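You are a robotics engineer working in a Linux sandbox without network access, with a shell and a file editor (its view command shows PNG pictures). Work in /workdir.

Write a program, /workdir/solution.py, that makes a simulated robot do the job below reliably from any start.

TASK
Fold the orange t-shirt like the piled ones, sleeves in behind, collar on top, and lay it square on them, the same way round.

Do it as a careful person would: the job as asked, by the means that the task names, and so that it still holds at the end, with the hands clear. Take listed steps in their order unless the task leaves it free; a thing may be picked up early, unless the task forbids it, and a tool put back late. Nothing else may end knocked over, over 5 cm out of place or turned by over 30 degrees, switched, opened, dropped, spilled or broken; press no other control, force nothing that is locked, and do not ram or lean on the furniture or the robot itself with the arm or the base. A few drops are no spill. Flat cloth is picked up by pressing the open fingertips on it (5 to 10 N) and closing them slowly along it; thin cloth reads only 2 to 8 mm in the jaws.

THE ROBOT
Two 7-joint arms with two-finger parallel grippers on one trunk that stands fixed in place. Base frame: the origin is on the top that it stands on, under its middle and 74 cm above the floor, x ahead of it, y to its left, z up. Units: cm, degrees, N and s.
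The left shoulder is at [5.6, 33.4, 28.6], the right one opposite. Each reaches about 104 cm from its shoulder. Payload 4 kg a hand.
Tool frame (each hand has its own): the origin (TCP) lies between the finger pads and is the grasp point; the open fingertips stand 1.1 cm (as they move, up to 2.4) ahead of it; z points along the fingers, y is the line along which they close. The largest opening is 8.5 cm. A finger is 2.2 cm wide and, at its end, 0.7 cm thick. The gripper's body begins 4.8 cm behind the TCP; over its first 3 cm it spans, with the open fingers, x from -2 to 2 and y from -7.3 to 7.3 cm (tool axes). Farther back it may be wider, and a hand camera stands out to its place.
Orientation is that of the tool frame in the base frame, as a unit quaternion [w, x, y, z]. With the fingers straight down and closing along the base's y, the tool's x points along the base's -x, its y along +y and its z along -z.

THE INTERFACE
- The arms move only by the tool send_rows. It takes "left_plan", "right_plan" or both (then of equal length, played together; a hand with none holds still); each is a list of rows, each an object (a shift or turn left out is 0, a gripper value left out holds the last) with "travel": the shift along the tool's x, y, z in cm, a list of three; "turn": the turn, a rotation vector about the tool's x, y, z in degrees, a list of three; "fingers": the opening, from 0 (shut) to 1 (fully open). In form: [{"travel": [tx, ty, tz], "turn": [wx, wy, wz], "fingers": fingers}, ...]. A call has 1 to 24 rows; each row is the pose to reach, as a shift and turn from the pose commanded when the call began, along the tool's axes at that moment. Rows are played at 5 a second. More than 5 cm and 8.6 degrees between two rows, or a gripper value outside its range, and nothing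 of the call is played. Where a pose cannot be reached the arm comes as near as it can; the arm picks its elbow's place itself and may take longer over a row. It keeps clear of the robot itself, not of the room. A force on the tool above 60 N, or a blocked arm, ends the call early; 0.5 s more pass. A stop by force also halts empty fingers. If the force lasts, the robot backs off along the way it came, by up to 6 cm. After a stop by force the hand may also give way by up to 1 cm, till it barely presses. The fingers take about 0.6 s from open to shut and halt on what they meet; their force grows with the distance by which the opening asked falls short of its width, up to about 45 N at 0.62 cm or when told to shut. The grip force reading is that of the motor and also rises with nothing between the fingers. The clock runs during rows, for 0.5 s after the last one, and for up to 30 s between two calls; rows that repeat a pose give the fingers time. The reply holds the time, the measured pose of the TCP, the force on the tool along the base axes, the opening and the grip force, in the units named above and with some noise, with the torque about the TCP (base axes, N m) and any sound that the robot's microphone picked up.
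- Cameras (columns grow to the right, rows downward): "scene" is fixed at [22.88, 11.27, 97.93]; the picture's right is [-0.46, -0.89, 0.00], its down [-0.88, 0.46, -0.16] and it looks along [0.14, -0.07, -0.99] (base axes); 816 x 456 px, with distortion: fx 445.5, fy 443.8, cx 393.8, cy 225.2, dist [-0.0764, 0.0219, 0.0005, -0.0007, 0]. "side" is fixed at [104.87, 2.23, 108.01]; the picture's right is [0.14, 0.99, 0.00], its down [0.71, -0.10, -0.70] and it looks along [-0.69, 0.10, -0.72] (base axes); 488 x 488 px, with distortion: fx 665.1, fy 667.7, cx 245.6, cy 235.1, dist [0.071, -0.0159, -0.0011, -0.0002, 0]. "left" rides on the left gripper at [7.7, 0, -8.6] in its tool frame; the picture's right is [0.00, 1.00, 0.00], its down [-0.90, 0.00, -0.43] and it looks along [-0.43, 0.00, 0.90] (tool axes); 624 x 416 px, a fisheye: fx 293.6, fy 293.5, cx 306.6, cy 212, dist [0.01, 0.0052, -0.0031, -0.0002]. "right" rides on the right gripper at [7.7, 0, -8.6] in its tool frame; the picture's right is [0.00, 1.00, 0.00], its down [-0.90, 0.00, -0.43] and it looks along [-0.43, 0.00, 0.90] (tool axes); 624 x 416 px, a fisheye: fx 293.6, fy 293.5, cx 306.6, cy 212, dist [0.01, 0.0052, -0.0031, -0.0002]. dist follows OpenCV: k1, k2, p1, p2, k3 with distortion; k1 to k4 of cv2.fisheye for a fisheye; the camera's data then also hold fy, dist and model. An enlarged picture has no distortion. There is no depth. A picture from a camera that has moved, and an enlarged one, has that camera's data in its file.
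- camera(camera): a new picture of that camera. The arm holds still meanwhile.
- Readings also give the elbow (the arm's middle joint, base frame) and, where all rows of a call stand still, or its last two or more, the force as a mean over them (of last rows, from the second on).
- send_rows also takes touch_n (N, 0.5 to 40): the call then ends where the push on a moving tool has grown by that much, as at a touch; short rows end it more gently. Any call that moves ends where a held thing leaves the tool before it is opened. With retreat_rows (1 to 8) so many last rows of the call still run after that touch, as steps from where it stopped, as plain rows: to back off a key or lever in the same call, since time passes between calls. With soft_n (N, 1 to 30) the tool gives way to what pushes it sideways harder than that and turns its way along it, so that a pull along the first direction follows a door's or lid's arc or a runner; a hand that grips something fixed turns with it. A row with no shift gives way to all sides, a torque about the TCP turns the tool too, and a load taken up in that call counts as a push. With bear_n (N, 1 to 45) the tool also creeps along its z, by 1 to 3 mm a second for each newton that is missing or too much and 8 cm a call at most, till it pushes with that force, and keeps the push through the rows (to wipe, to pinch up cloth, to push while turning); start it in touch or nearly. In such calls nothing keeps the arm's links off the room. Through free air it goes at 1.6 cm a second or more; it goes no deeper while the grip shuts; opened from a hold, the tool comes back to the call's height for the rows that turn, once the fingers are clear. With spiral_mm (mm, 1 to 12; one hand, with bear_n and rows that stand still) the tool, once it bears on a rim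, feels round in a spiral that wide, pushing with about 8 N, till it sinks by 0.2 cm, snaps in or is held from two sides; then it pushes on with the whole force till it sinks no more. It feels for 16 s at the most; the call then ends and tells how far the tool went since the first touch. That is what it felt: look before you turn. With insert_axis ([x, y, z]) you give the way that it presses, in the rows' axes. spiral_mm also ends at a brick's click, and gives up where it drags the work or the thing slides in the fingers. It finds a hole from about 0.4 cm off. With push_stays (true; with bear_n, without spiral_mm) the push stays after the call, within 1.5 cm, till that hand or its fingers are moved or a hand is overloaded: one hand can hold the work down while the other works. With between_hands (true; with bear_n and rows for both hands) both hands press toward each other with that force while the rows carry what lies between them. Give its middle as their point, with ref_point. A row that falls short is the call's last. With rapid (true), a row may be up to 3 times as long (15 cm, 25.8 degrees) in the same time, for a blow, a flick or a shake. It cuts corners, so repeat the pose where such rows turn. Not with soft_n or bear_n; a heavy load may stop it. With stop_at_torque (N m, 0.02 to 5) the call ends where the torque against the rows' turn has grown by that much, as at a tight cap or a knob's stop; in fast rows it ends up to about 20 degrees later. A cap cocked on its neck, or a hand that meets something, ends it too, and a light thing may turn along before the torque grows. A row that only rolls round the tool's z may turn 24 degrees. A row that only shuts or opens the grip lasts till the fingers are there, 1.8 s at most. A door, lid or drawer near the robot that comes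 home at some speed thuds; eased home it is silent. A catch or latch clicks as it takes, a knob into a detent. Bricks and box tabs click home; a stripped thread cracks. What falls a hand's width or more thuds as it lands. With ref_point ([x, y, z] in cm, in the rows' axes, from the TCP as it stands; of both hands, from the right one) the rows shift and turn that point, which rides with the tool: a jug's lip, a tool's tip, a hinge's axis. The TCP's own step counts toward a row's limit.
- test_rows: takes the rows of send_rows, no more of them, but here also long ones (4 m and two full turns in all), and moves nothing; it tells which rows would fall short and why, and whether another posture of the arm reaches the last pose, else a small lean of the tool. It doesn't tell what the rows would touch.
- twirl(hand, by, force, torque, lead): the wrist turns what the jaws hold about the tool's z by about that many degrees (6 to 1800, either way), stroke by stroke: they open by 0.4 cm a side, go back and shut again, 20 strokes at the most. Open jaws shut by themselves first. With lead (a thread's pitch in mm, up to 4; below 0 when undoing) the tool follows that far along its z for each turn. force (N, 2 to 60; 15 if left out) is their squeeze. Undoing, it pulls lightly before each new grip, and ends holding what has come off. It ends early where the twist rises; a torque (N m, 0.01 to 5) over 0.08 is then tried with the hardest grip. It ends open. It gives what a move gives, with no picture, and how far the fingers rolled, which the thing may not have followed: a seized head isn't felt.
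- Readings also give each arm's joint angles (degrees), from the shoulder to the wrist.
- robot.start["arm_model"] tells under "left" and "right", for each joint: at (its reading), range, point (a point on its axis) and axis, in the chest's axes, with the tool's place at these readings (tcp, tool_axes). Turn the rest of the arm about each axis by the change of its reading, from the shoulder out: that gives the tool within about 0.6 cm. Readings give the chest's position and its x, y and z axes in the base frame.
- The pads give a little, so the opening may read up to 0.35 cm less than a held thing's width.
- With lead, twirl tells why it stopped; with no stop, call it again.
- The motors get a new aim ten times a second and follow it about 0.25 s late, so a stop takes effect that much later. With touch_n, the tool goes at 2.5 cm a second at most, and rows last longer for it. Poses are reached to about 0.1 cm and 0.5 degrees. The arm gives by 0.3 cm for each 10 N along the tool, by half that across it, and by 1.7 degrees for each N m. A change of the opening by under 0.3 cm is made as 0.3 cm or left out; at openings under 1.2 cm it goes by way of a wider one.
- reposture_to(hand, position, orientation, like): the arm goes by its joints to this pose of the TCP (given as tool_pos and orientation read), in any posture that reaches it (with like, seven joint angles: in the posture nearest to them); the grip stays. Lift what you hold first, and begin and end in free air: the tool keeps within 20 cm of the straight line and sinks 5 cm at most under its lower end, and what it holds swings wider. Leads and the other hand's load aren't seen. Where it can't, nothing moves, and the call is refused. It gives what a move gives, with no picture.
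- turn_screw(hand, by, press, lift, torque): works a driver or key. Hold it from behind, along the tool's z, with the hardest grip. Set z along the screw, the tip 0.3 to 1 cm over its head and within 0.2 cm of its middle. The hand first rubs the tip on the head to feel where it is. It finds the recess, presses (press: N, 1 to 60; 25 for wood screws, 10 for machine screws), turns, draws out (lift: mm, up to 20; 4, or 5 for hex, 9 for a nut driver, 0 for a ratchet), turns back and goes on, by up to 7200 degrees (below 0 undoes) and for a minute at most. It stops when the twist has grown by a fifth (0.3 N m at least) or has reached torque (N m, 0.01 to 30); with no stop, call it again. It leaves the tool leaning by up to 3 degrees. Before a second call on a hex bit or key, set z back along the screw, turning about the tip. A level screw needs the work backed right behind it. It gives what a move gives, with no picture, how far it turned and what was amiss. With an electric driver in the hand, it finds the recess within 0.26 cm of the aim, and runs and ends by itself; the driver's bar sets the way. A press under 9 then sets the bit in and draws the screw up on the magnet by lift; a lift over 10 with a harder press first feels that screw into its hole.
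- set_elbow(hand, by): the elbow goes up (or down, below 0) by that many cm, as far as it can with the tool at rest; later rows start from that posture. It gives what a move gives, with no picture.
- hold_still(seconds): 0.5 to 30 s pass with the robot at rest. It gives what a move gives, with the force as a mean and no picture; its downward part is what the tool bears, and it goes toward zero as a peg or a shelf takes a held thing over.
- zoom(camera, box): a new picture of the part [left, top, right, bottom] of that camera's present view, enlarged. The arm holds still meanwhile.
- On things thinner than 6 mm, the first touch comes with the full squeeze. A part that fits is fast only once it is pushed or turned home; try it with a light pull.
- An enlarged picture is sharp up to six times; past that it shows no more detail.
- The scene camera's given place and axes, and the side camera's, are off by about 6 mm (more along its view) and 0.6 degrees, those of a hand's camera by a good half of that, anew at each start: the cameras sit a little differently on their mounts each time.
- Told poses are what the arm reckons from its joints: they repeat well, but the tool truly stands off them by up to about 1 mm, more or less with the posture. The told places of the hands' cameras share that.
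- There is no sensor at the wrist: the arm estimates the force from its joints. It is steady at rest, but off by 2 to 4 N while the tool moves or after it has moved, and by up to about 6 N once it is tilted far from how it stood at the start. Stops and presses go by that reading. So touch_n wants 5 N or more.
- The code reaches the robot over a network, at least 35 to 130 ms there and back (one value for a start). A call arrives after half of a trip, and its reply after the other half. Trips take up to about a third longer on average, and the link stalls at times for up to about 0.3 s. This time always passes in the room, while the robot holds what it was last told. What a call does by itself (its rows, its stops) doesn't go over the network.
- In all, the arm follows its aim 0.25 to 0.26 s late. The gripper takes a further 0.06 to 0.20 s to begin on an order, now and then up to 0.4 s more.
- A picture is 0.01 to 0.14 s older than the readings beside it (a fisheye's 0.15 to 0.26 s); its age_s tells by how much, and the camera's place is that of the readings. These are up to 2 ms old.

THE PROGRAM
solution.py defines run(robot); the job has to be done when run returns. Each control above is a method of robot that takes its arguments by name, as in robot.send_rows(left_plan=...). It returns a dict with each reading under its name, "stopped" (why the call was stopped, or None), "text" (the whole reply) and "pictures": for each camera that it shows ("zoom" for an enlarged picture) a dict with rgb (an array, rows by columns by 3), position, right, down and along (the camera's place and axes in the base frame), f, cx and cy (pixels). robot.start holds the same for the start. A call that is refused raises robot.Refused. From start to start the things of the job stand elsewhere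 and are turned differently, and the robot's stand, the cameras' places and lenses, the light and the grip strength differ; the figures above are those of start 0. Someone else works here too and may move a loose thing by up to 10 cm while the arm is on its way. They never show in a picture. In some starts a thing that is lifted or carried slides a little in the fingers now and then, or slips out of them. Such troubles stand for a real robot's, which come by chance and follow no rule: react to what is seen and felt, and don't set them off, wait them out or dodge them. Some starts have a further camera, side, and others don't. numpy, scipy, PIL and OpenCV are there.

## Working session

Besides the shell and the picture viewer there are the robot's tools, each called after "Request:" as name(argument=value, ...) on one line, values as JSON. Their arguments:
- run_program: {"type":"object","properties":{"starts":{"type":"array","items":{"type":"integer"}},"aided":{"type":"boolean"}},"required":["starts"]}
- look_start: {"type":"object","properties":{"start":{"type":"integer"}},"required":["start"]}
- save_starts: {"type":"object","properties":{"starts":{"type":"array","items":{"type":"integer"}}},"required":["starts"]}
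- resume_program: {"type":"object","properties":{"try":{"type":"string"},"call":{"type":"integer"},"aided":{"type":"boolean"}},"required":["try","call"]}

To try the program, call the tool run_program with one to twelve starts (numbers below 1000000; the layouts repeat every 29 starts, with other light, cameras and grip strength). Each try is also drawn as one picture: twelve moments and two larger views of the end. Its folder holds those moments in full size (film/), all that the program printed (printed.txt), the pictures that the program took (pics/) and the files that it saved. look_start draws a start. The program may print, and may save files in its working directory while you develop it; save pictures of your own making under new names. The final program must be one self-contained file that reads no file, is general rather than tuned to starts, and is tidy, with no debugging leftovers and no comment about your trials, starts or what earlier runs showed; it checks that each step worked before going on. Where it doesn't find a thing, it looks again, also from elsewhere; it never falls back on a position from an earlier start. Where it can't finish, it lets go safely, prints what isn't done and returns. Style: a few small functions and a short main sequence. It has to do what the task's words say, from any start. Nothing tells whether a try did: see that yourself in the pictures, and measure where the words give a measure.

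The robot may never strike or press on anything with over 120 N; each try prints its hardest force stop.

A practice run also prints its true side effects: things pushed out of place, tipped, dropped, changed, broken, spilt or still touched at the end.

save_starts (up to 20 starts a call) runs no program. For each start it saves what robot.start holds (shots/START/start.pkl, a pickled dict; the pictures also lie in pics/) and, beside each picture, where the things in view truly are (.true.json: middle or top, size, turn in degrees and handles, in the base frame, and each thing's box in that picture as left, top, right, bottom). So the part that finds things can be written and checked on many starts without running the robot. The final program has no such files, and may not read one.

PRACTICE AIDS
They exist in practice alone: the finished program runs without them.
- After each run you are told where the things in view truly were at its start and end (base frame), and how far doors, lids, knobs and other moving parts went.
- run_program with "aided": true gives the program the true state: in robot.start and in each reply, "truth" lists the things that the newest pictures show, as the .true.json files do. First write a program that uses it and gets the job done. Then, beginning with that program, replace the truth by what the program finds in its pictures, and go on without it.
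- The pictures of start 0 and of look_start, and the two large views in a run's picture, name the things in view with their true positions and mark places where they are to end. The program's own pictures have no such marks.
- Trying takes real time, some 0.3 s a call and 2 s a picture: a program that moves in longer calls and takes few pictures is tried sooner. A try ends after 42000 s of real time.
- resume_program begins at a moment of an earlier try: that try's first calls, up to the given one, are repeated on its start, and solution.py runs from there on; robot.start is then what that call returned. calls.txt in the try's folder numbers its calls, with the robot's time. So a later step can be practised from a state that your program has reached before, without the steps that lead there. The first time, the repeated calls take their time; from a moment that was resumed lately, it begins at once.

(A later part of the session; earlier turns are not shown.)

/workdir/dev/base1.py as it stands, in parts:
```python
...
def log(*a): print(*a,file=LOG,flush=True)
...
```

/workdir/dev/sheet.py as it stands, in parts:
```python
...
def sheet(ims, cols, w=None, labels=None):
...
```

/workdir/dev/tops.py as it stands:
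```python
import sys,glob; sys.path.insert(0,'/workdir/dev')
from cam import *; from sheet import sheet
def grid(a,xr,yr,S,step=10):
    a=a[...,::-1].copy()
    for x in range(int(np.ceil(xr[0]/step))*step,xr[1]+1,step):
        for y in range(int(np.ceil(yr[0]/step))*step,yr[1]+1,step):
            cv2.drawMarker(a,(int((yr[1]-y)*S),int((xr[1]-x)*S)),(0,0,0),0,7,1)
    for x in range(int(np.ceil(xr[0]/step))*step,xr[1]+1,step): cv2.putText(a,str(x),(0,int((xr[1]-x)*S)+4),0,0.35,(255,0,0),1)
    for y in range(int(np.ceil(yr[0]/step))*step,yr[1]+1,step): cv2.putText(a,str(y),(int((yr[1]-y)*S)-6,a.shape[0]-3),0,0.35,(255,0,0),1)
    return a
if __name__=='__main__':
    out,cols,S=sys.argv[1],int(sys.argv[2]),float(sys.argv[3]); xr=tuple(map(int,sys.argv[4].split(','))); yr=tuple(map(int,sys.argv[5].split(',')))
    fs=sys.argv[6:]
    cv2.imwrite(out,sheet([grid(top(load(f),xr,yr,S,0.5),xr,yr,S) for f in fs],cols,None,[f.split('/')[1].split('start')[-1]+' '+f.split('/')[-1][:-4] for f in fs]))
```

View /workdir/tmp/a.png

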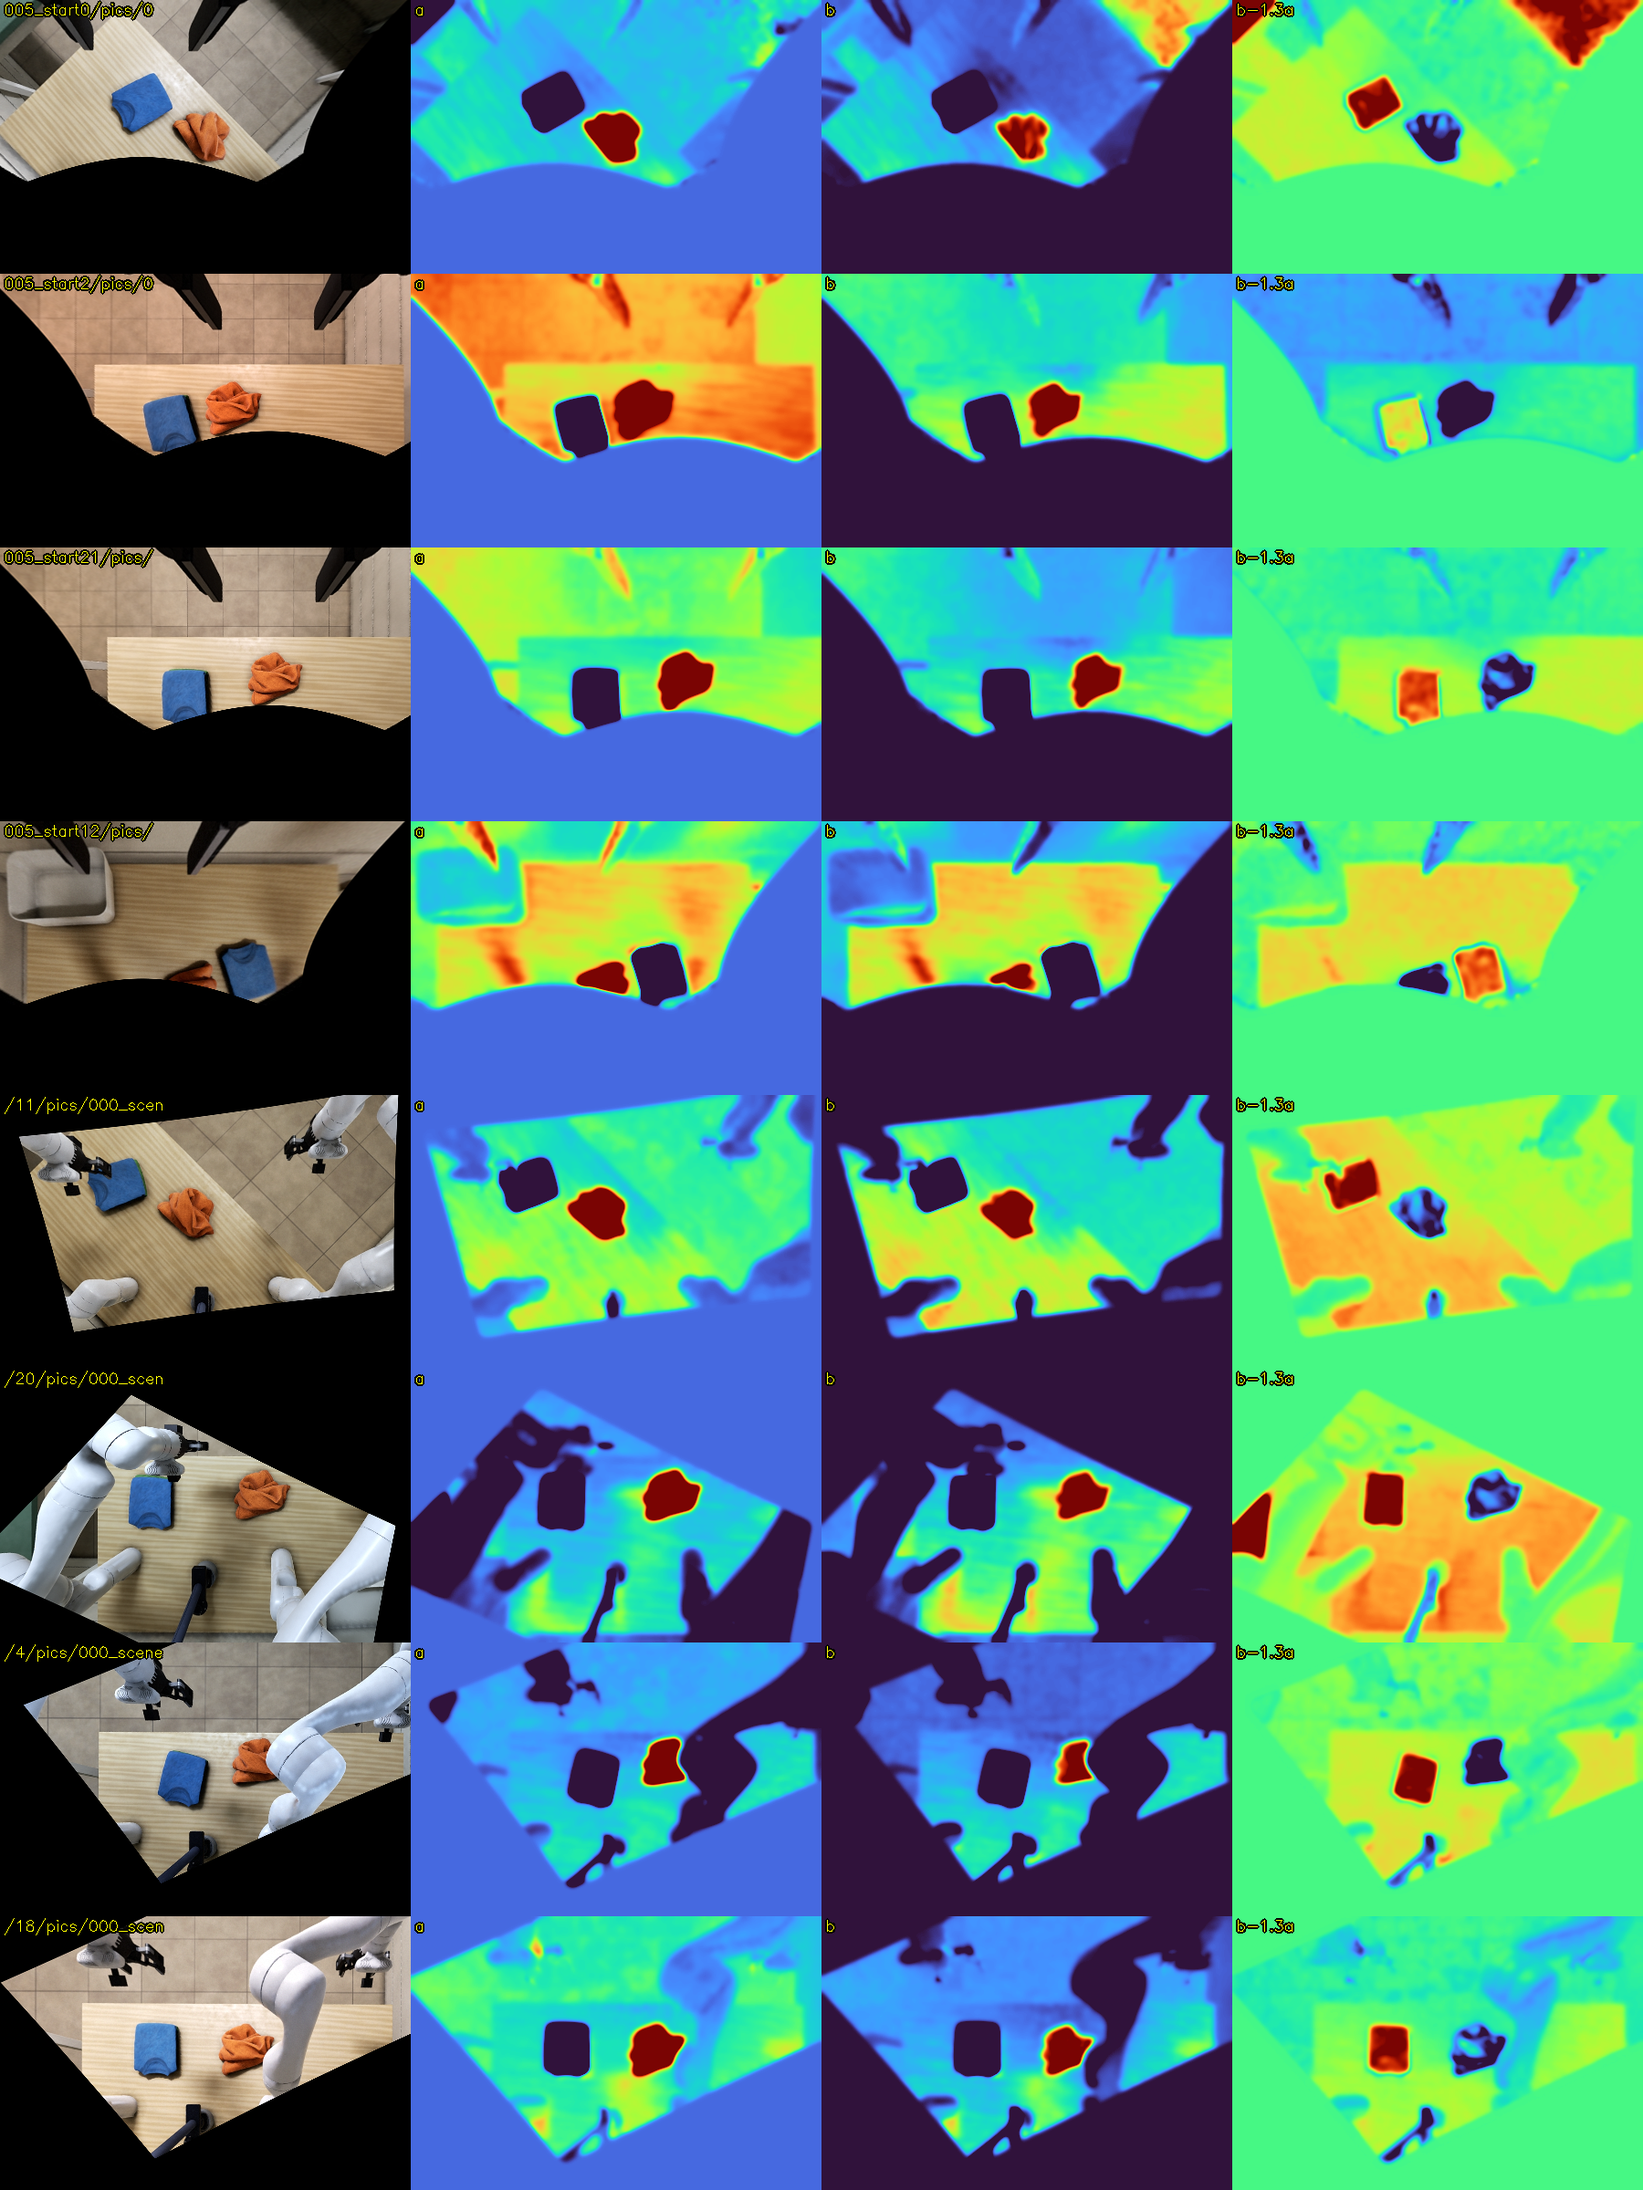

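```bash
cd /workdir; cat > tmp/t2.py <<'E'
import sys,glob; sys.path.insert(0,'dev')
from cam import *; from sheet import sheet
ims=[];lab=[]
for f in sorted(glob.glob('runs/008_start9/pics/0[2-5]*_[lr]*.png'))[:8]+sorted(glob.glob('runs/008_start38/pics/0[2-5]*_[lr]*.png'))[:8]:
    im=cv2.imread(f); ims.append(cv2.resize(im[150:400,170:450],None,fx=1.7,fy=1.7,interpolation=cv2.INTER_CUBIC)); lab.append(f[14:])
cv2.imwrite('tmp/a.png',sheet(ims,4,None,lab))
E
python3 tmp/t2.py; grep -n "TRUTH" runs/008_start9/log.txt | awk '{$1=$1};1' | cut -c1-250 | uniq | head -30
```

```text
9: TRUTH own [[21.9, 14.4, 0.1], [21.1, 21.0, 0.1], [20.5, 25.2, 0.5], [23.6, 6.4, 0.1]] neck [25.1, 26.3, 0.1] open 0.24 top 7.3 hull [[28.0, 24.4, 0.8], [11.7, 23.5, 0.5], [11.2, 11.7, 2.3], [26.0, 3.4, 0.7]]
25: TRUTH own [[44.0, 14.5, 44.1], [41.2, 26.5, 29.2], [46.8, 23.9, 31.6], [43.9, 20.4, 69.8]] neck [48.0, 17.1, 53.2] open 0.11 top 71.7 hull [[52.5, 21.8, 43.6], [37.1, 26.7, 33.2], [34.7, 22.4, 37.6], [49.7, 15.9, 40.6]]
27: TRUTH own [[44.2, 14.9, 44.0], [41.5, 27.0, 29.2], [47.1, 24.3, 31.7], [43.9, 20.4, 69.8]] neck [48.1, 17.1, 53.2] open 0.12 top 71.7 hull [[52.7, 21.8, 43.6], [37.4, 26.9, 33.2], [35.1, 22.5, 37.5], [50.8, 16.5, 48.4]]
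29: TRUTH own [[44.4, 15.3, 43.9], [41.6, 27.4, 29.3], [47.2, 24.7, 31.7], [43.9, 20.4, 69.8]] neck [48.2, 17.2, 53.2] open 0.12 top 71.7 hull [[52.8, 22.0, 43.7], [39.8, 28.2, 30.9], [35.2, 22.5, 37.5], [50.9, 16.7, 48.4]]
35: TRUTH own [[44.1, 14.1, 0.3], [38.4, 36.4, 0.2], [49.4, 34.0, 0.8], [43.5, -0.1, 13.5]] neck [46.0, 10.5, 0.2] open 0.35 top 16.8 hull [[52.3, 31.9, 0.2], [38.3, 36.6, 1.2], [40.7, -3.5, 13.9], [45.1, -1.2, 12.7]]
37: TRUTH own [[44.1, 14.1, 0.3], [38.4, 36.4, 0.2], [49.4, 34.0, 0.8], [43.5, -0.1, 13.5]] neck [46.0, 10.5, 0.2] open 0.35 top 16.8 hull [[52.3, 31.9, 0.2], [38.3, 36.6, 1.2], [40.7, -3.5, 13.9], [45.1, -1.2, 12.7]]
60: TRUTH own [[33.6, 16.5, 26.2], [33.8, 36.9, 42.5], [37.6, 21.8, 12.7], [35.8, -4.6, 43.0]] neck [36.9, -1.3, 24.8] open 0.16 top 46.1 hull [[35.3, -8.5, 42.6], [35.3, 37.4, 41.2], [34.0, 38.1, 42.8], [34.7, -8.9, 43.0]]
62: TRUTH own [[33.6, 16.5, 26.2], [33.8, 36.9, 42.5], [37.5, 21.8, 12.7], [35.8, -4.6, 43.0]] neck [36.9, -1.3, 24.8] open 0.16 top 46.1 hull [[35.3, -8.5, 42.5], [35.3, 37.4, 41.2], [34.0, 38.1, 42.8], [34.7, -8.9, 42.9]]
64: TRUTH own [[33.7, 16.5, 26.2], [33.8, 36.9, 42.5], [37.5, 21.8, 12.7], [35.8, -4.6, 43.0]] neck [37.0, -1.3, 24.8] open 0.16 top 46.1 hull [[35.3, -8.5, 42.5], [35.3, 37.4, 41.2], [34.0, 38.1, 42.8], [34.7, -8.9, 42.9]]
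66: TRUTH own [[33.6, 16.5, 26.2], [33.8, 36.9, 42.5], [37.6, 21.8, 12.7], [35.8, -4.6, 43.0]] neck [37.0, -1.2, 24.8] open 0.15 top 46.1 hull [[35.3, -8.5, 42.5], [35.3, 37.4, 41.2], [34.0, 38.1, 42.8], [34.7, -8.9, 42.9]]
75: TRUTH own [[41.3, 16.8, 1.5], [55.9, 36.6, 2.6], [33.4, 22.0, 0.1], [58.0, -4.4, 1.6]] neck [41.4, -1.5, 0.2] open 0.6 top 4.7 hull [[57.4, -8.4, 1.1], [57.9, 36.9, 1.8], [31.5, 23.5, 1.1], [36.4, 0.9, 0.4]]
77: TRUTH own [[41.3, 16.8, 1.5], [55.9, 36.6, 2.6], [33.4, 22.0, 0.1], [58.0, -4.4, 1.6]] neck [41.4, -1.5, 0.2] open 0.6 top 4.7 hull [[57.4, -8.4, 1.1], [57.9, 36.9, 1.8], [31.5, 23.5, 1.1], [36.4, 0.9, 0.4]]
79: TRUTH own [[41.3, 16.8, 1.5], [55.9, 36.6, 2.6], [33.4, 22.0, 0.1], [58.0, -4.4, 1.6]] neck [41.4, -1.5, 0.2] open 0.6 top 4.7 hull [[57.4, -8.4, 1.1], [57.9, 36.9, 1.8], [31.5, 23.5, 1.1], [36.4, 0.9, 0.4]]
103: TRUTH own [[41.2, 0.0, 25.2], [42.5, 29.9, 21.0], [39.5, 41.3, 46.2], [40.9, -1.7, 48.0]] neck [41.2, 16.5, 39.1] open 0.13 top 50.8 hull [[40.3, -5.7, 47.5], [39.7, 41.7, 47.5], [38.1, 41.7, 47.6], [39.8, -6.1, 47.9]]
105: TRUTH own [[41.4, 0.0, 25.2], [42.4, 30.0, 21.0], [39.4, 41.3, 46.2], [40.9, -1.7, 48.0]] neck [41.2, 16.5, 39.0] open 0.13 top 50.8 hull [[40.3, -5.7, 47.5], [39.7, 41.7, 47.5], [38.0, 41.7, 47.6], [39.8, -6.1, 47.9]]
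107: TRUTH own [[41.7, -0.1, 25.2], [42.4, 29.9, 21.0], [39.5, 41.3, 46.2], [40.9, -1.7, 48.0]] neck [41.1, 16.5, 39.0] open 0.13 top 50.8 hull [[40.3, -5.7, 47.5], [39.7, 41.7, 47.5], [38.1, 41.7, 47.6], [39.8, -6.1, 47.9]]
109: TRUTH own [[41.8, -0.2, 25.2], [42.3, 29.9, 21.0], [39.5, 41.3, 46.2], [40.9, -1.7, 48.0]] neck [41.1, 16.5, 39.0] open 0.14 top 50.8 hull [[40.3, -5.7, 47.5], [39.7, 41.7, 47.5], [38.1, 41.7, 47.6], [39.8, -6.1, 47.9]]
115: TRUTH own [[31.4, 0.0, 1.9], [27.8, 30.0, 0.2], [49.3, 41.3, 0.2], [52.8, -1.7, 1.3]] neck [44.9, 16.6, 0.6] open 0.58 top 4.5 hull [[52.3, -5.6, 0.8], [50.5, 42.0, 0.3], [27.8, 30.0, 0.2], [31.4, 0.0, 1.9]]
117: TRUTH own [[31.4, 0.0, 1.9], [27.8, 30.0, 0.2], [49.3, 41.3, 0.2], [52.8, -1.7, 1.3]] neck [44.9, 16.6, 0.6] open 0.59 top 4.5 hull [[52.3, -5.6, 0.8], [50.5, 42.0, 0.3], [27.8, 30.0, 0.2], [31.4, 0.0, 1.9]]
119: TRUTH own [[31.4, 0.0, 1.9], [27.8, 30.0, 0.2], [49.3, 41.3, 0.2], [52.8, -1.7, 1.3]] neck [44.9, 16.6, 0.6] open 0.59 top 4.5 hull [[52.3, -5.6, 0.8], [50.5, 42.0, 0.2], [27.8, 30.0, 0.2], [31.4, 0.0, 1.9]]
127: TRUTH own [[31.5, 0.0, 1.9], [28.1, 30.0, 0.2], [50.0, 40.8, 0.5], [52.4, -1.8, 0.1]] neck [44.7, 16.3, 0.6] open 0.63 top 4.6 hull [[55.4, -3.2, 2.2], [52.9, 40.3, 1.7], [28.1, 30.0, 0.2], [31.5, 0.0, 1.9]]
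129: TRUTH own [[31.5, 0.0, 1.9], [28.1, 30.0, 0.2], [50.0, 40.8, 0.5], [52.4, -1.8, 0.1]] neck [44.7, 16.3, 0.6] open 0.63 top 4.6 hull [[55.4, -3.2, 2.2], [52.9, 40.3, 1.7], [28.1, 30.0, 0.2], [31.5, 0.0, 1.9]]
134: TRUTH own [[31.5, 0.0, 1.9], [28.1, 30.0, 0.2], [50.0, 40.8, 0.5], [52.4, -1.8, 0.1]] neck [44.7, 16.3, 0.6] open 0.63 top 4.6 hull [[55.4, -3.2, 2.2], [52.9, 40.3, 1.7], [28.1, 30.0, 0.2], [31.5, 0.0, 1.9]]
```

View /workdir/tmp/a.png

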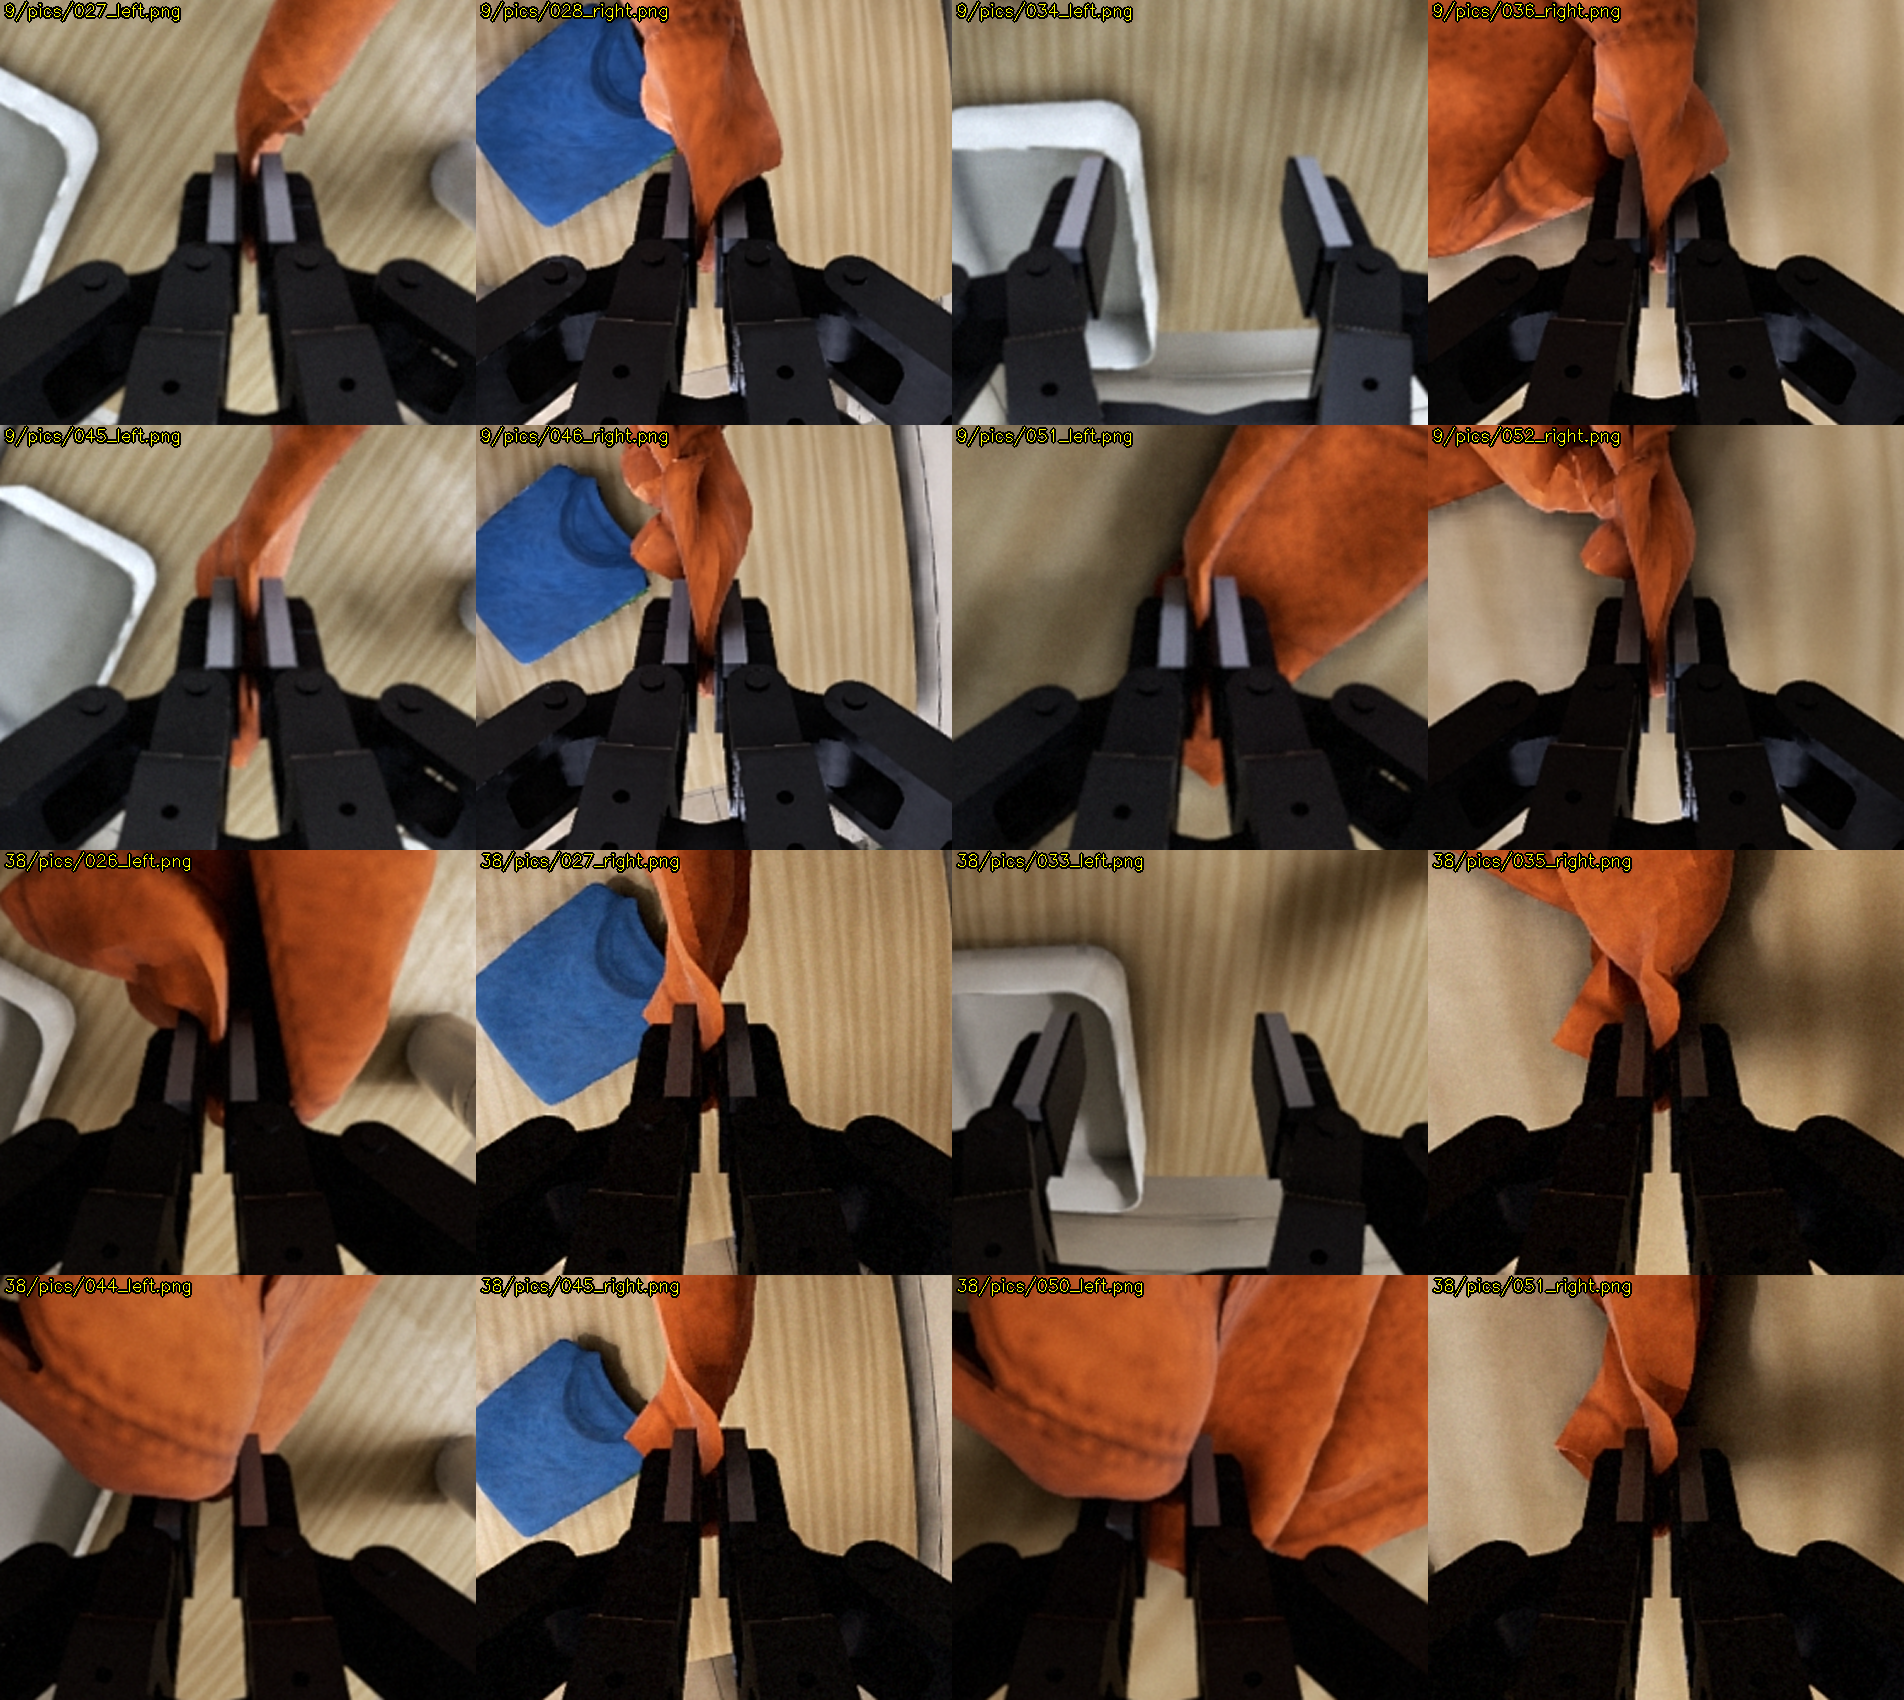

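```bash
cd /workdir; for s in 9 38 67 96 125 154; do echo == $s; python3 - <<E
import re
L=open('runs/008_start$s/log.txt').read().split('\n')
print(L[0])
for i,l in enumerate(L):
    if l.startswith('PINCH'):
        h=l.split()[1][0]; out=[]; n=0
        for j in range(i+1,min(i+16,len(L))):
            if re.match(r'\d+ go',L[j]):
                k=L[j+1] if h=='l' else L[j+2]
                m=re.search(r'\[(.*?)\] F \[(.*?)\] w (\S+) ff (\S+)',k)
                out.append('%s t%s w%s z%s Fz%s w%s ff%s'%(L[j].split()[1],L[j].split()[3],L[j].split()[5],m[1].split(',')[2],m[2].split(',')[2],m[3],m[4])); n+=1
                if n==4: break
        print(h,' | '.join(out))
E
done
```

```text
== 9
('sleeves', 'tan', True)
r go13 t20.9 w58 z 3.9 Fz 0.5 w5.01 ff0.0 | go1 t22.6 w105 z 2.4 Fz 1.2 w5.04 ff0.2 | go4 t25.9 w217 z 2.7 Fz 6.3 w0.44 ff40.8 | go19 t31.1 w435 z 69.6 Fz -0.8 w0.44 ff41.0
l go5 t39.1 w760 z 3.8 Fz 0.0 w5.04 ff0.1 | go1 t40.7 w816 z 2.5 Fz -1.0 w5.04 ff0.0 | go4 t47.7 w1233 z 2.7 Fz 7.2 w0.4 ff11.1 | go3 t49.6 w1327 z 12.5 Fz -1.2 w0.36 ff10.4
l go10 t66.7 w1995 z 3.8 Fz -0.3 w4.97 ff0.1 | go1 t68.3 w2045 z 2.4 Fz 3.2 w5.01 ff0.5 | go4 t75.4 w2297 z 2.7 Fz 7.4 w0.4 ff8.3 | go3 t76.6 w2338 z 14.4 Fz 0.1 w0.4 ff8.7
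== 38
('sleeves', 'rad', True)
r go9 t19.4 w58 z 3.9 Fz -0.2 w5.04 ff0.1 | go1 t21.0 w111 z 2.6 Fz 2.0 w5.04 ff0.2 | go4 t28.6 w431 z 2.8 Fz 7.0 w0.64 ff7.6 | go17 t32.7 w600 z 69.5 Fz -1.1 w0.59 ff7.0
l go15 t41.8 w990 z 3.9 Fz -0.6 w5.04 ff0.1 | go1 t43.4 w1100 z 2.7 Fz 2.5 w5.04 ff0.5 | go4 t50.4 w1465 z 3.0 Fz 7.1 w0.77 ff11.1 | go3 t51.6 w1517 z 12.7 Fz -0.3 w0.73 ff9.9
l go14 t69.3 w2181 z 3.9 Fz 1.5 w5.04 ff0.2 | go1 t70.8 w2233 z 3.2 Fz 2.9 w5.08 ff0.6 | go4 t73.9 w2357 z 3.4 Fz 7.1 w1.08 ff20.3 | go3 t75.9 w2426 z 15.1 Fz 0.4 w1.03 ff19.3
== 67
('sleeves', 'tan', False)
r go13 t19.9 w54 z 3.8 Fz 0.6 w5.05 ff0.1 | go1 t21.6 w102 z 2.4 Fz 4.1 w5.05 ff0.9 | go3 t23.5 w175 z 2.8 Fz 2.2 w0.43 ff33.1 | go19 t28.1 w355 z 70.0 Fz -2.2 w0.4 ff32.0
l go5 t35.9 w680 z 3.9 Fz 0.0 w5.05 ff0.0 | go1 t37.5 w742 z 2.4 Fz 2.3 w5.05 ff0.1 | go3 t40.2 w859 z 2.7 Fz 1.9 w0.33 ff29.6 | go3 t41.5 w920 z 12.8 Fz -0.4 w0.33 ff29.8
l go10 t58.0 w1678 z 3.8 Fz 2.1 w5.02 ff0.1 | go1 t59.6 w1726 z 2.4 Fz 3.0 w5.02 ff0.2 | go3 t66.0 w2000 z 2.8 Fz 3.6 w0.4 ff10.6 | go3 t67.2 w2046 z 14.8 Fz 0.1 w0.4 ff9.9
== 96
('hem', 'tan', True)
r go13 t20.8 w68 z 3.9 Fz -0.8 w5.04 ff0.0 | go1 t22.4 w115 z 2.4 Fz 2.8 w5.04 ff0.6 | go4 t25.4 w215 z 2.8 Fz 5.4 w0.43 ff31.0 | go19 t30.1 w412 z 69.9 Fz 3.1 w0.4 ff30.8
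l go6 t37.5 w717 z 3.8 Fz -0.1 w5.04 ff0.0 | go1 t39.3 w786 z 2.5 Fz 4.1 w5.04 ff0.2 | go4 t46.7 w1223 z 2.8 Fz 7.6 w0.47 ff5.1 | go3 t47.9 w1293 z 12.6 Fz -0.1 w0.43 ff4.1
r go14 t66.5 w1809 z 4.0 Fz 0.9 w5.04 ff0.0 | go1 t68.2 w1872 z 2.3 Fz 1.6 w5.08 ff0.2 | go4 t75.4 w2108 z 2.6 Fz 7.3 w0.43 ff7.8 | go3 t76.6 w2153 z 14.0 Fz -0.7 w0.43 ff7.8
== 125
('hem', 'rad', False)
r go9 t19.5 w64 z 3.8 Fz -0.9 w5.05 ff0.0 | go1 t21.0 w115 z 2.5 Fz 2.0 w5.05 ff0.5 | go3 t22.7 w182 z 2.9 Fz 2.8 w0.53 ff32.1 | go17 t27.0 w459 z 69.9 Fz -1.9 w0.53 ff30.7
l go15 t35.8 w843 z 3.9 Fz -0.4 w5.05 ff0.0 | go1 t37.3 w926 z 2.7 Fz 2.3 w5.05 ff0.2 | go3 t39.2 w1098 z 3.1 Fz 2.8 w0.53 ff32.9 | go3 t40.5 w1229 z 13.1 Fz -1.4 w0.53 ff32.5
r go11 t59.2 w2401 z 3.9 Fz -2.2 w4.99 ff0.0 | go1 t60.7 w2467 z 2.7 Fz 1.4 w4.99 ff0.4 | go3 t62.9 w2574 z 3.1 Fz 1.9 w0.53 ff23.1 | go3 t64.0 w2633 z 15.0 Fz -1.8 w0.53 ff22.1
== 154
('collar', 'tan', True)
r go11 t20.0 w71 z 3.7 Fz 0.2 w5.04 ff0.1 | go1 t21.5 w124 z 2.6 Fz 1.5 w5.04 ff0.1 | go4 t28.8 w456 z 2.9 Fz 7.5 w0.76 ff17.4 | go16 t32.7 w618 z 69.5 Fz -1.1 w0.72 ff16.3
l go14 t44.8 w898 z 3.9 Fz -0.2 w5.04 ff0.0 | go1 t46.2 w972 z 3.0 Fz 4.9 w5.04 ff0.2 | go4 t53.9 w1374 z 3.2 Fz 6.9 w0.6 ff19.4 | go3 t55.4 w1422 z 8.9 Fz 0.4 w0.52 ff43.1
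r go10 t58.0 w1507 z 4.0 Fz -0.1 w5.0 ff0.1 | go1 t59.7 w1571 z 2.6 Fz 2.1 w5.0 ff0.3 | go4 t62.2 w1676 z 2.8 Fz 6.9 w0.64 ff24.1 | go3 t63.4 w1718 z 14.3 Fz -1.3 w0.64 ff22.6
```

```bash
cd /workdir; cat > solution.py <<'E'
import time
def run(robot):
    t=time.time(); robot.hold_still(seconds=1); print(t%10000, time.time()%10000)
E
```

```text
(no output)
```

Request:
resume_program(try="008_start9", call=2)

```text
start 9: the program ran to its end; ended at 19 s after 1 calls; force stops 0; side effects: none; picture: runs/009_start9/film.png
truly, at the start (base frame, cm): orange t-shirt middle [20.5, 15.7, 2.6], its own corners (two of the hem, then the upper outer ends) [[21.9, 14.4, 0.1], [21.1, 21.0, 0.1], [20.5, 25.2, 0.5], [23.6, 6.4, 0.1]], the middle of its top edge [25.1, 26.3, 0.1], 24% lying open; folded blue t-shirt middle [25.1, -9.6, 3.1], turned -68.0 degrees; white laundry tub middle [57.0, 67.0, 5.0], turned -87.0 degrees; folded green t-shirt middle [25.3, -10.4, 1.0], turned -70.0 degrees
truly, at the end (base frame, cm): orange t-shirt middle [20.5, 15.7, 2.6], its own corners (two of the hem, then the upper outer ends) [[21.9, 14.4, 0.1], [21.1, 21.0, 0.1], [20.5, 25.2, 0.5], [23.6, 6.4, 0.1]], the middle of its top edge [25.1, 26.3, 0.1], 24% lying open; folded blue t-shirt middle [25.1, -9.6, 3.1], turned -68.0 degrees; folded green t-shirt middle [25.3, -10.4, 1.0], turned -70.0 degrees; white laundry tub middle [57.0, 67.0, 5.0], turned -87.0 degrees
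8574.875142812729 8577.657988786697
```

Request:
resume_program(try="008_start38", call=2)

```text
start 38: the program ran to its end; ended at 18 s after 1 calls; force stops 0; side effects: none; picture: runs/010_start38/film.png
truly, at the start (base frame, cm): orange t-shirt middle [20.5, 15.7, 2.6], its own corners (two of the hem, then the upper outer ends) [[21.9, 14.4, 0.1], [21.1, 21.0, 0.1], [20.5, 25.2, 0.5], [23.6, 6.4, 0.1]], the middle of its top edge [25.1, 26.3, 0.1], 24% lying open; folded blue t-shirt middle [25.1, -9.6, 3.1], turned -68.0 degrees; white laundry tub middle [57.0, 67.0, 5.0], turned -87.0 degrees; folded green t-shirt middle [25.3, -10.4, 1.0], turned -70.0 degrees
truly, at the end (base frame, cm): orange t-shirt middle [20.5, 15.7, 2.6], its own corners (two of the hem, then the upper outer ends) [[21.9, 14.4, 0.1], [21.1, 21.0, 0.1], [20.5, 25.2, 0.5], [23.6, 6.4, 0.1]], the middle of its top edge [25.1, 26.3, 0.1], 24% lying open; folded blue t-shirt middle [25.1, -9.6, 3.1], turned -68.0 degrees; folded green t-shirt middle [25.3, -10.4, 1.0], turned -70.0 degrees; white laundry tub middle [57.0, 67.0, 5.0], turned -87.0 degrees
8649.49740409851 8652.204812288284
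```

```bash
python3 -c "import time;print(time.time()%10000)"
```

```text
8669.910695075989
```

```bash
cd /workdir; ls runs/008_start{38,125,67,96}/pics/0[1-3]*.png | tr '\n' ' ' | sed 's/runs.008_//g'; python3 dev/tops.py tmp/a.png 4 8 "22,68" "-12,46" runs/008_start9/pics/018_scene.png runs/008_start9/pics/017_left.png runs/008_start38/pics/016_scene.png runs/008_start38/pics/015_left.png runs/008_start96/pics/017_scene.png runs/008_start96/pics/016_left.png runs/008_start125/pics/016_scene.png runs/008_start125/pics/015_left.png runs/008_start38/pics/034_scene.png runs/008_start38/pics/058_scene.png runs/008_start125/pics/032_scene.png runs/008_start96/pics/033_scene.png  runs/008_start9/pics/059_scene.png runs/008_start67/pics/058_scene.png runs/008_start154/pics/048_scene.png runs/008_start96/pics/057_scene.png
```

```text
start125/pics/011_left.png start125/pics/012_side.png start125/pics/013_scene.png start125/pics/015_left.png start125/pics/016_scene.png start125/pics/025_right.png start125/pics/026_side.png start125/pics/027_scene.png start125/pics/031_right.png start125/pics/032_scene.png start38/pics/011_left.png start38/pics/012_side.png start38/pics/013_scene.png start38/pics/015_left.png start38/pics/016_scene.png start38/pics/026_left.png start38/pics/027_right.png start38/pics/028_side.png start38/pics/029_scene.png start38/pics/033_left.png start38/pics/034_scene.png start38/pics/035_right.png start67/pics/011_left.png start67/pics/012_side.png start67/pics/013_scene.png start67/pics/016_left.png start67/pics/017_scene.png start67/pics/026_left.png start67/pics/027_right.png start67/pics/028_side.png start67/pics/029_scene.png start67/pics/033_left.png start67/pics/034_scene.png start67/pics/035_right.png start96/pics/011_left.png start96/pics/012_side.png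 start96/pics/013_scene.png start96/pics/015_left.png start96/pics/017_scene.png start96/pics/026_right.png start96/pics/027_side.png start96/pics/028_scene.png start96/pics/032_right.png start96/pics/033_scene.png Traceback (most recent call last):
  File "/workdir/dev/tops.py", line 14, in <module>
    cv2.imwrite(out,sheet([grid(top(load(f),xr,yr,S,0.5),xr,yr,S) for f in fs],cols,None,[f.split('/')[1].split('start')[-1]+' '+f.split('/')[-1][:-4] for f in fs]))
                                    ~~~~^^^
  File "/workdir/dev/cam.py", line 23, in load
    p=json.load(open(path[:-4]+'.json')); p['rgb']=cv2.imread(path)[...,::-1].copy(); return p
                ~~~~^^^^^^^^^^^^^^^^^^^
FileNotFoundError: [Errno 2] No such file or directory: 'runs/008_start96/pics/016_left.json'
```

View /workdir/tmp/a.png

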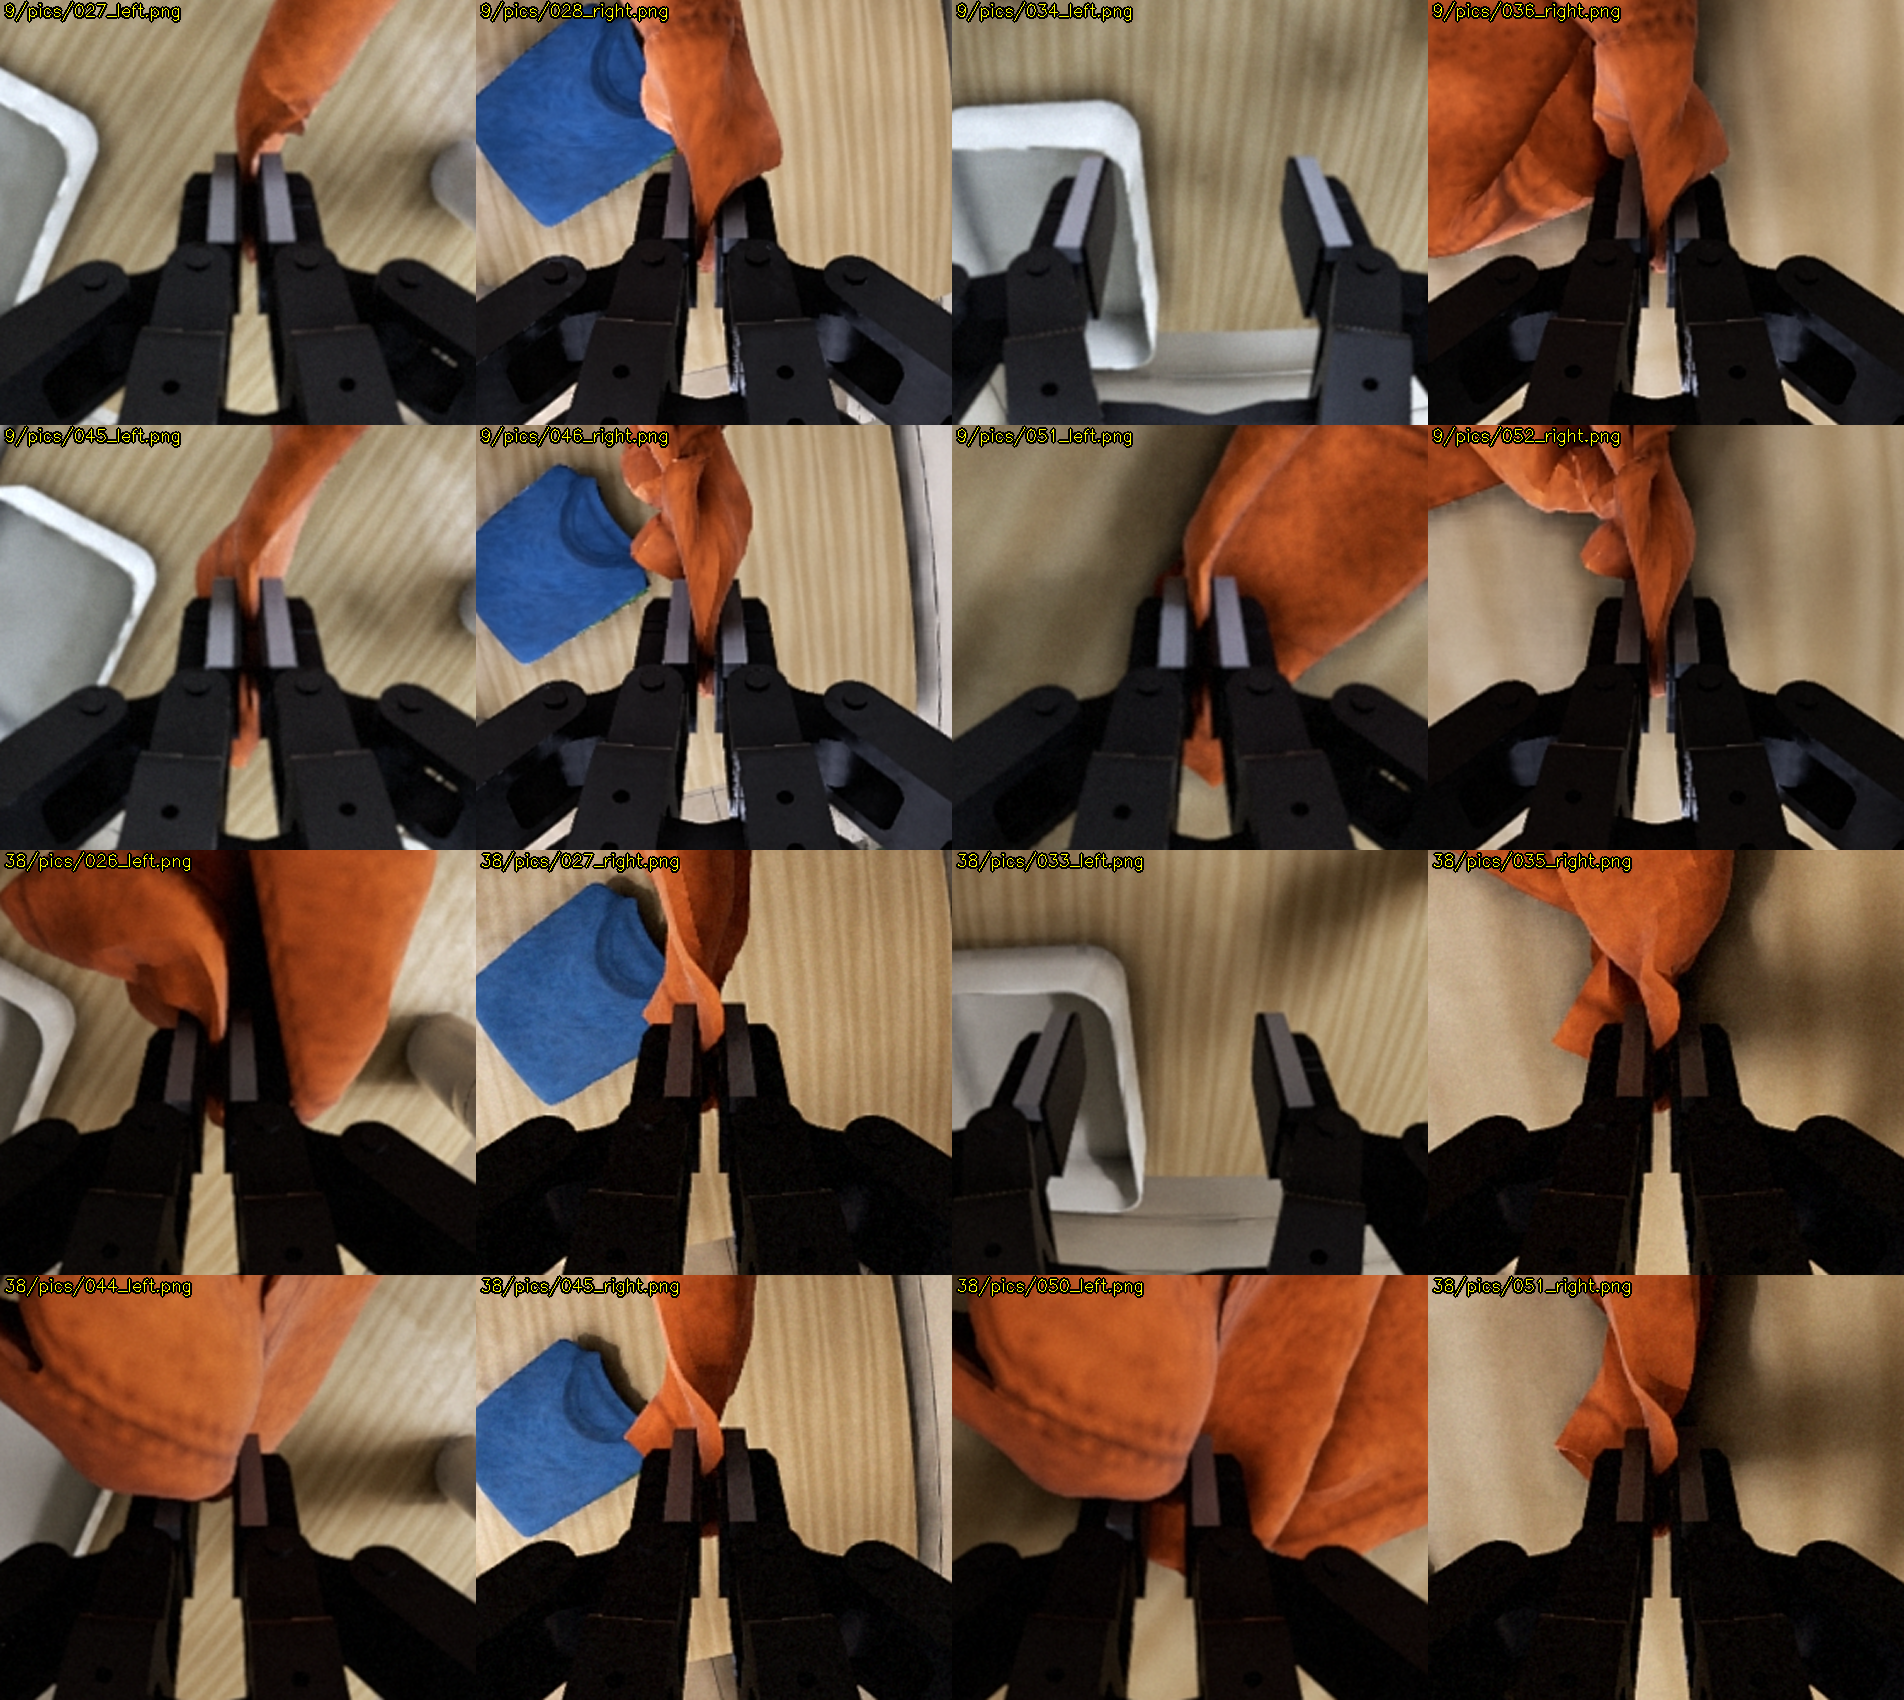

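```bash
cd /workdir; python3 dev/tops.py tmp/b.png 4 7 "22,68" "-12,46" runs/008_start9/pics/018_scene.png runs/008_start38/pics/016_scene.png runs/008_start96/pics/017_scene.png runs/008_start125/pics/016_scene.png runs/008_start38/pics/034_scene.png runs/008_start38/pics/058_scene.png runs/008_start125/pics/032_scene.png runs/008_start96/pics/033_scene.png  runs/008_start9/pics/059_scene.png runs/008_start67/pics/058_scene.png runs/008_start154/pics/048_scene.png runs/008_start96/pics/057_scene.png && echo ok
```

```text
ok
```

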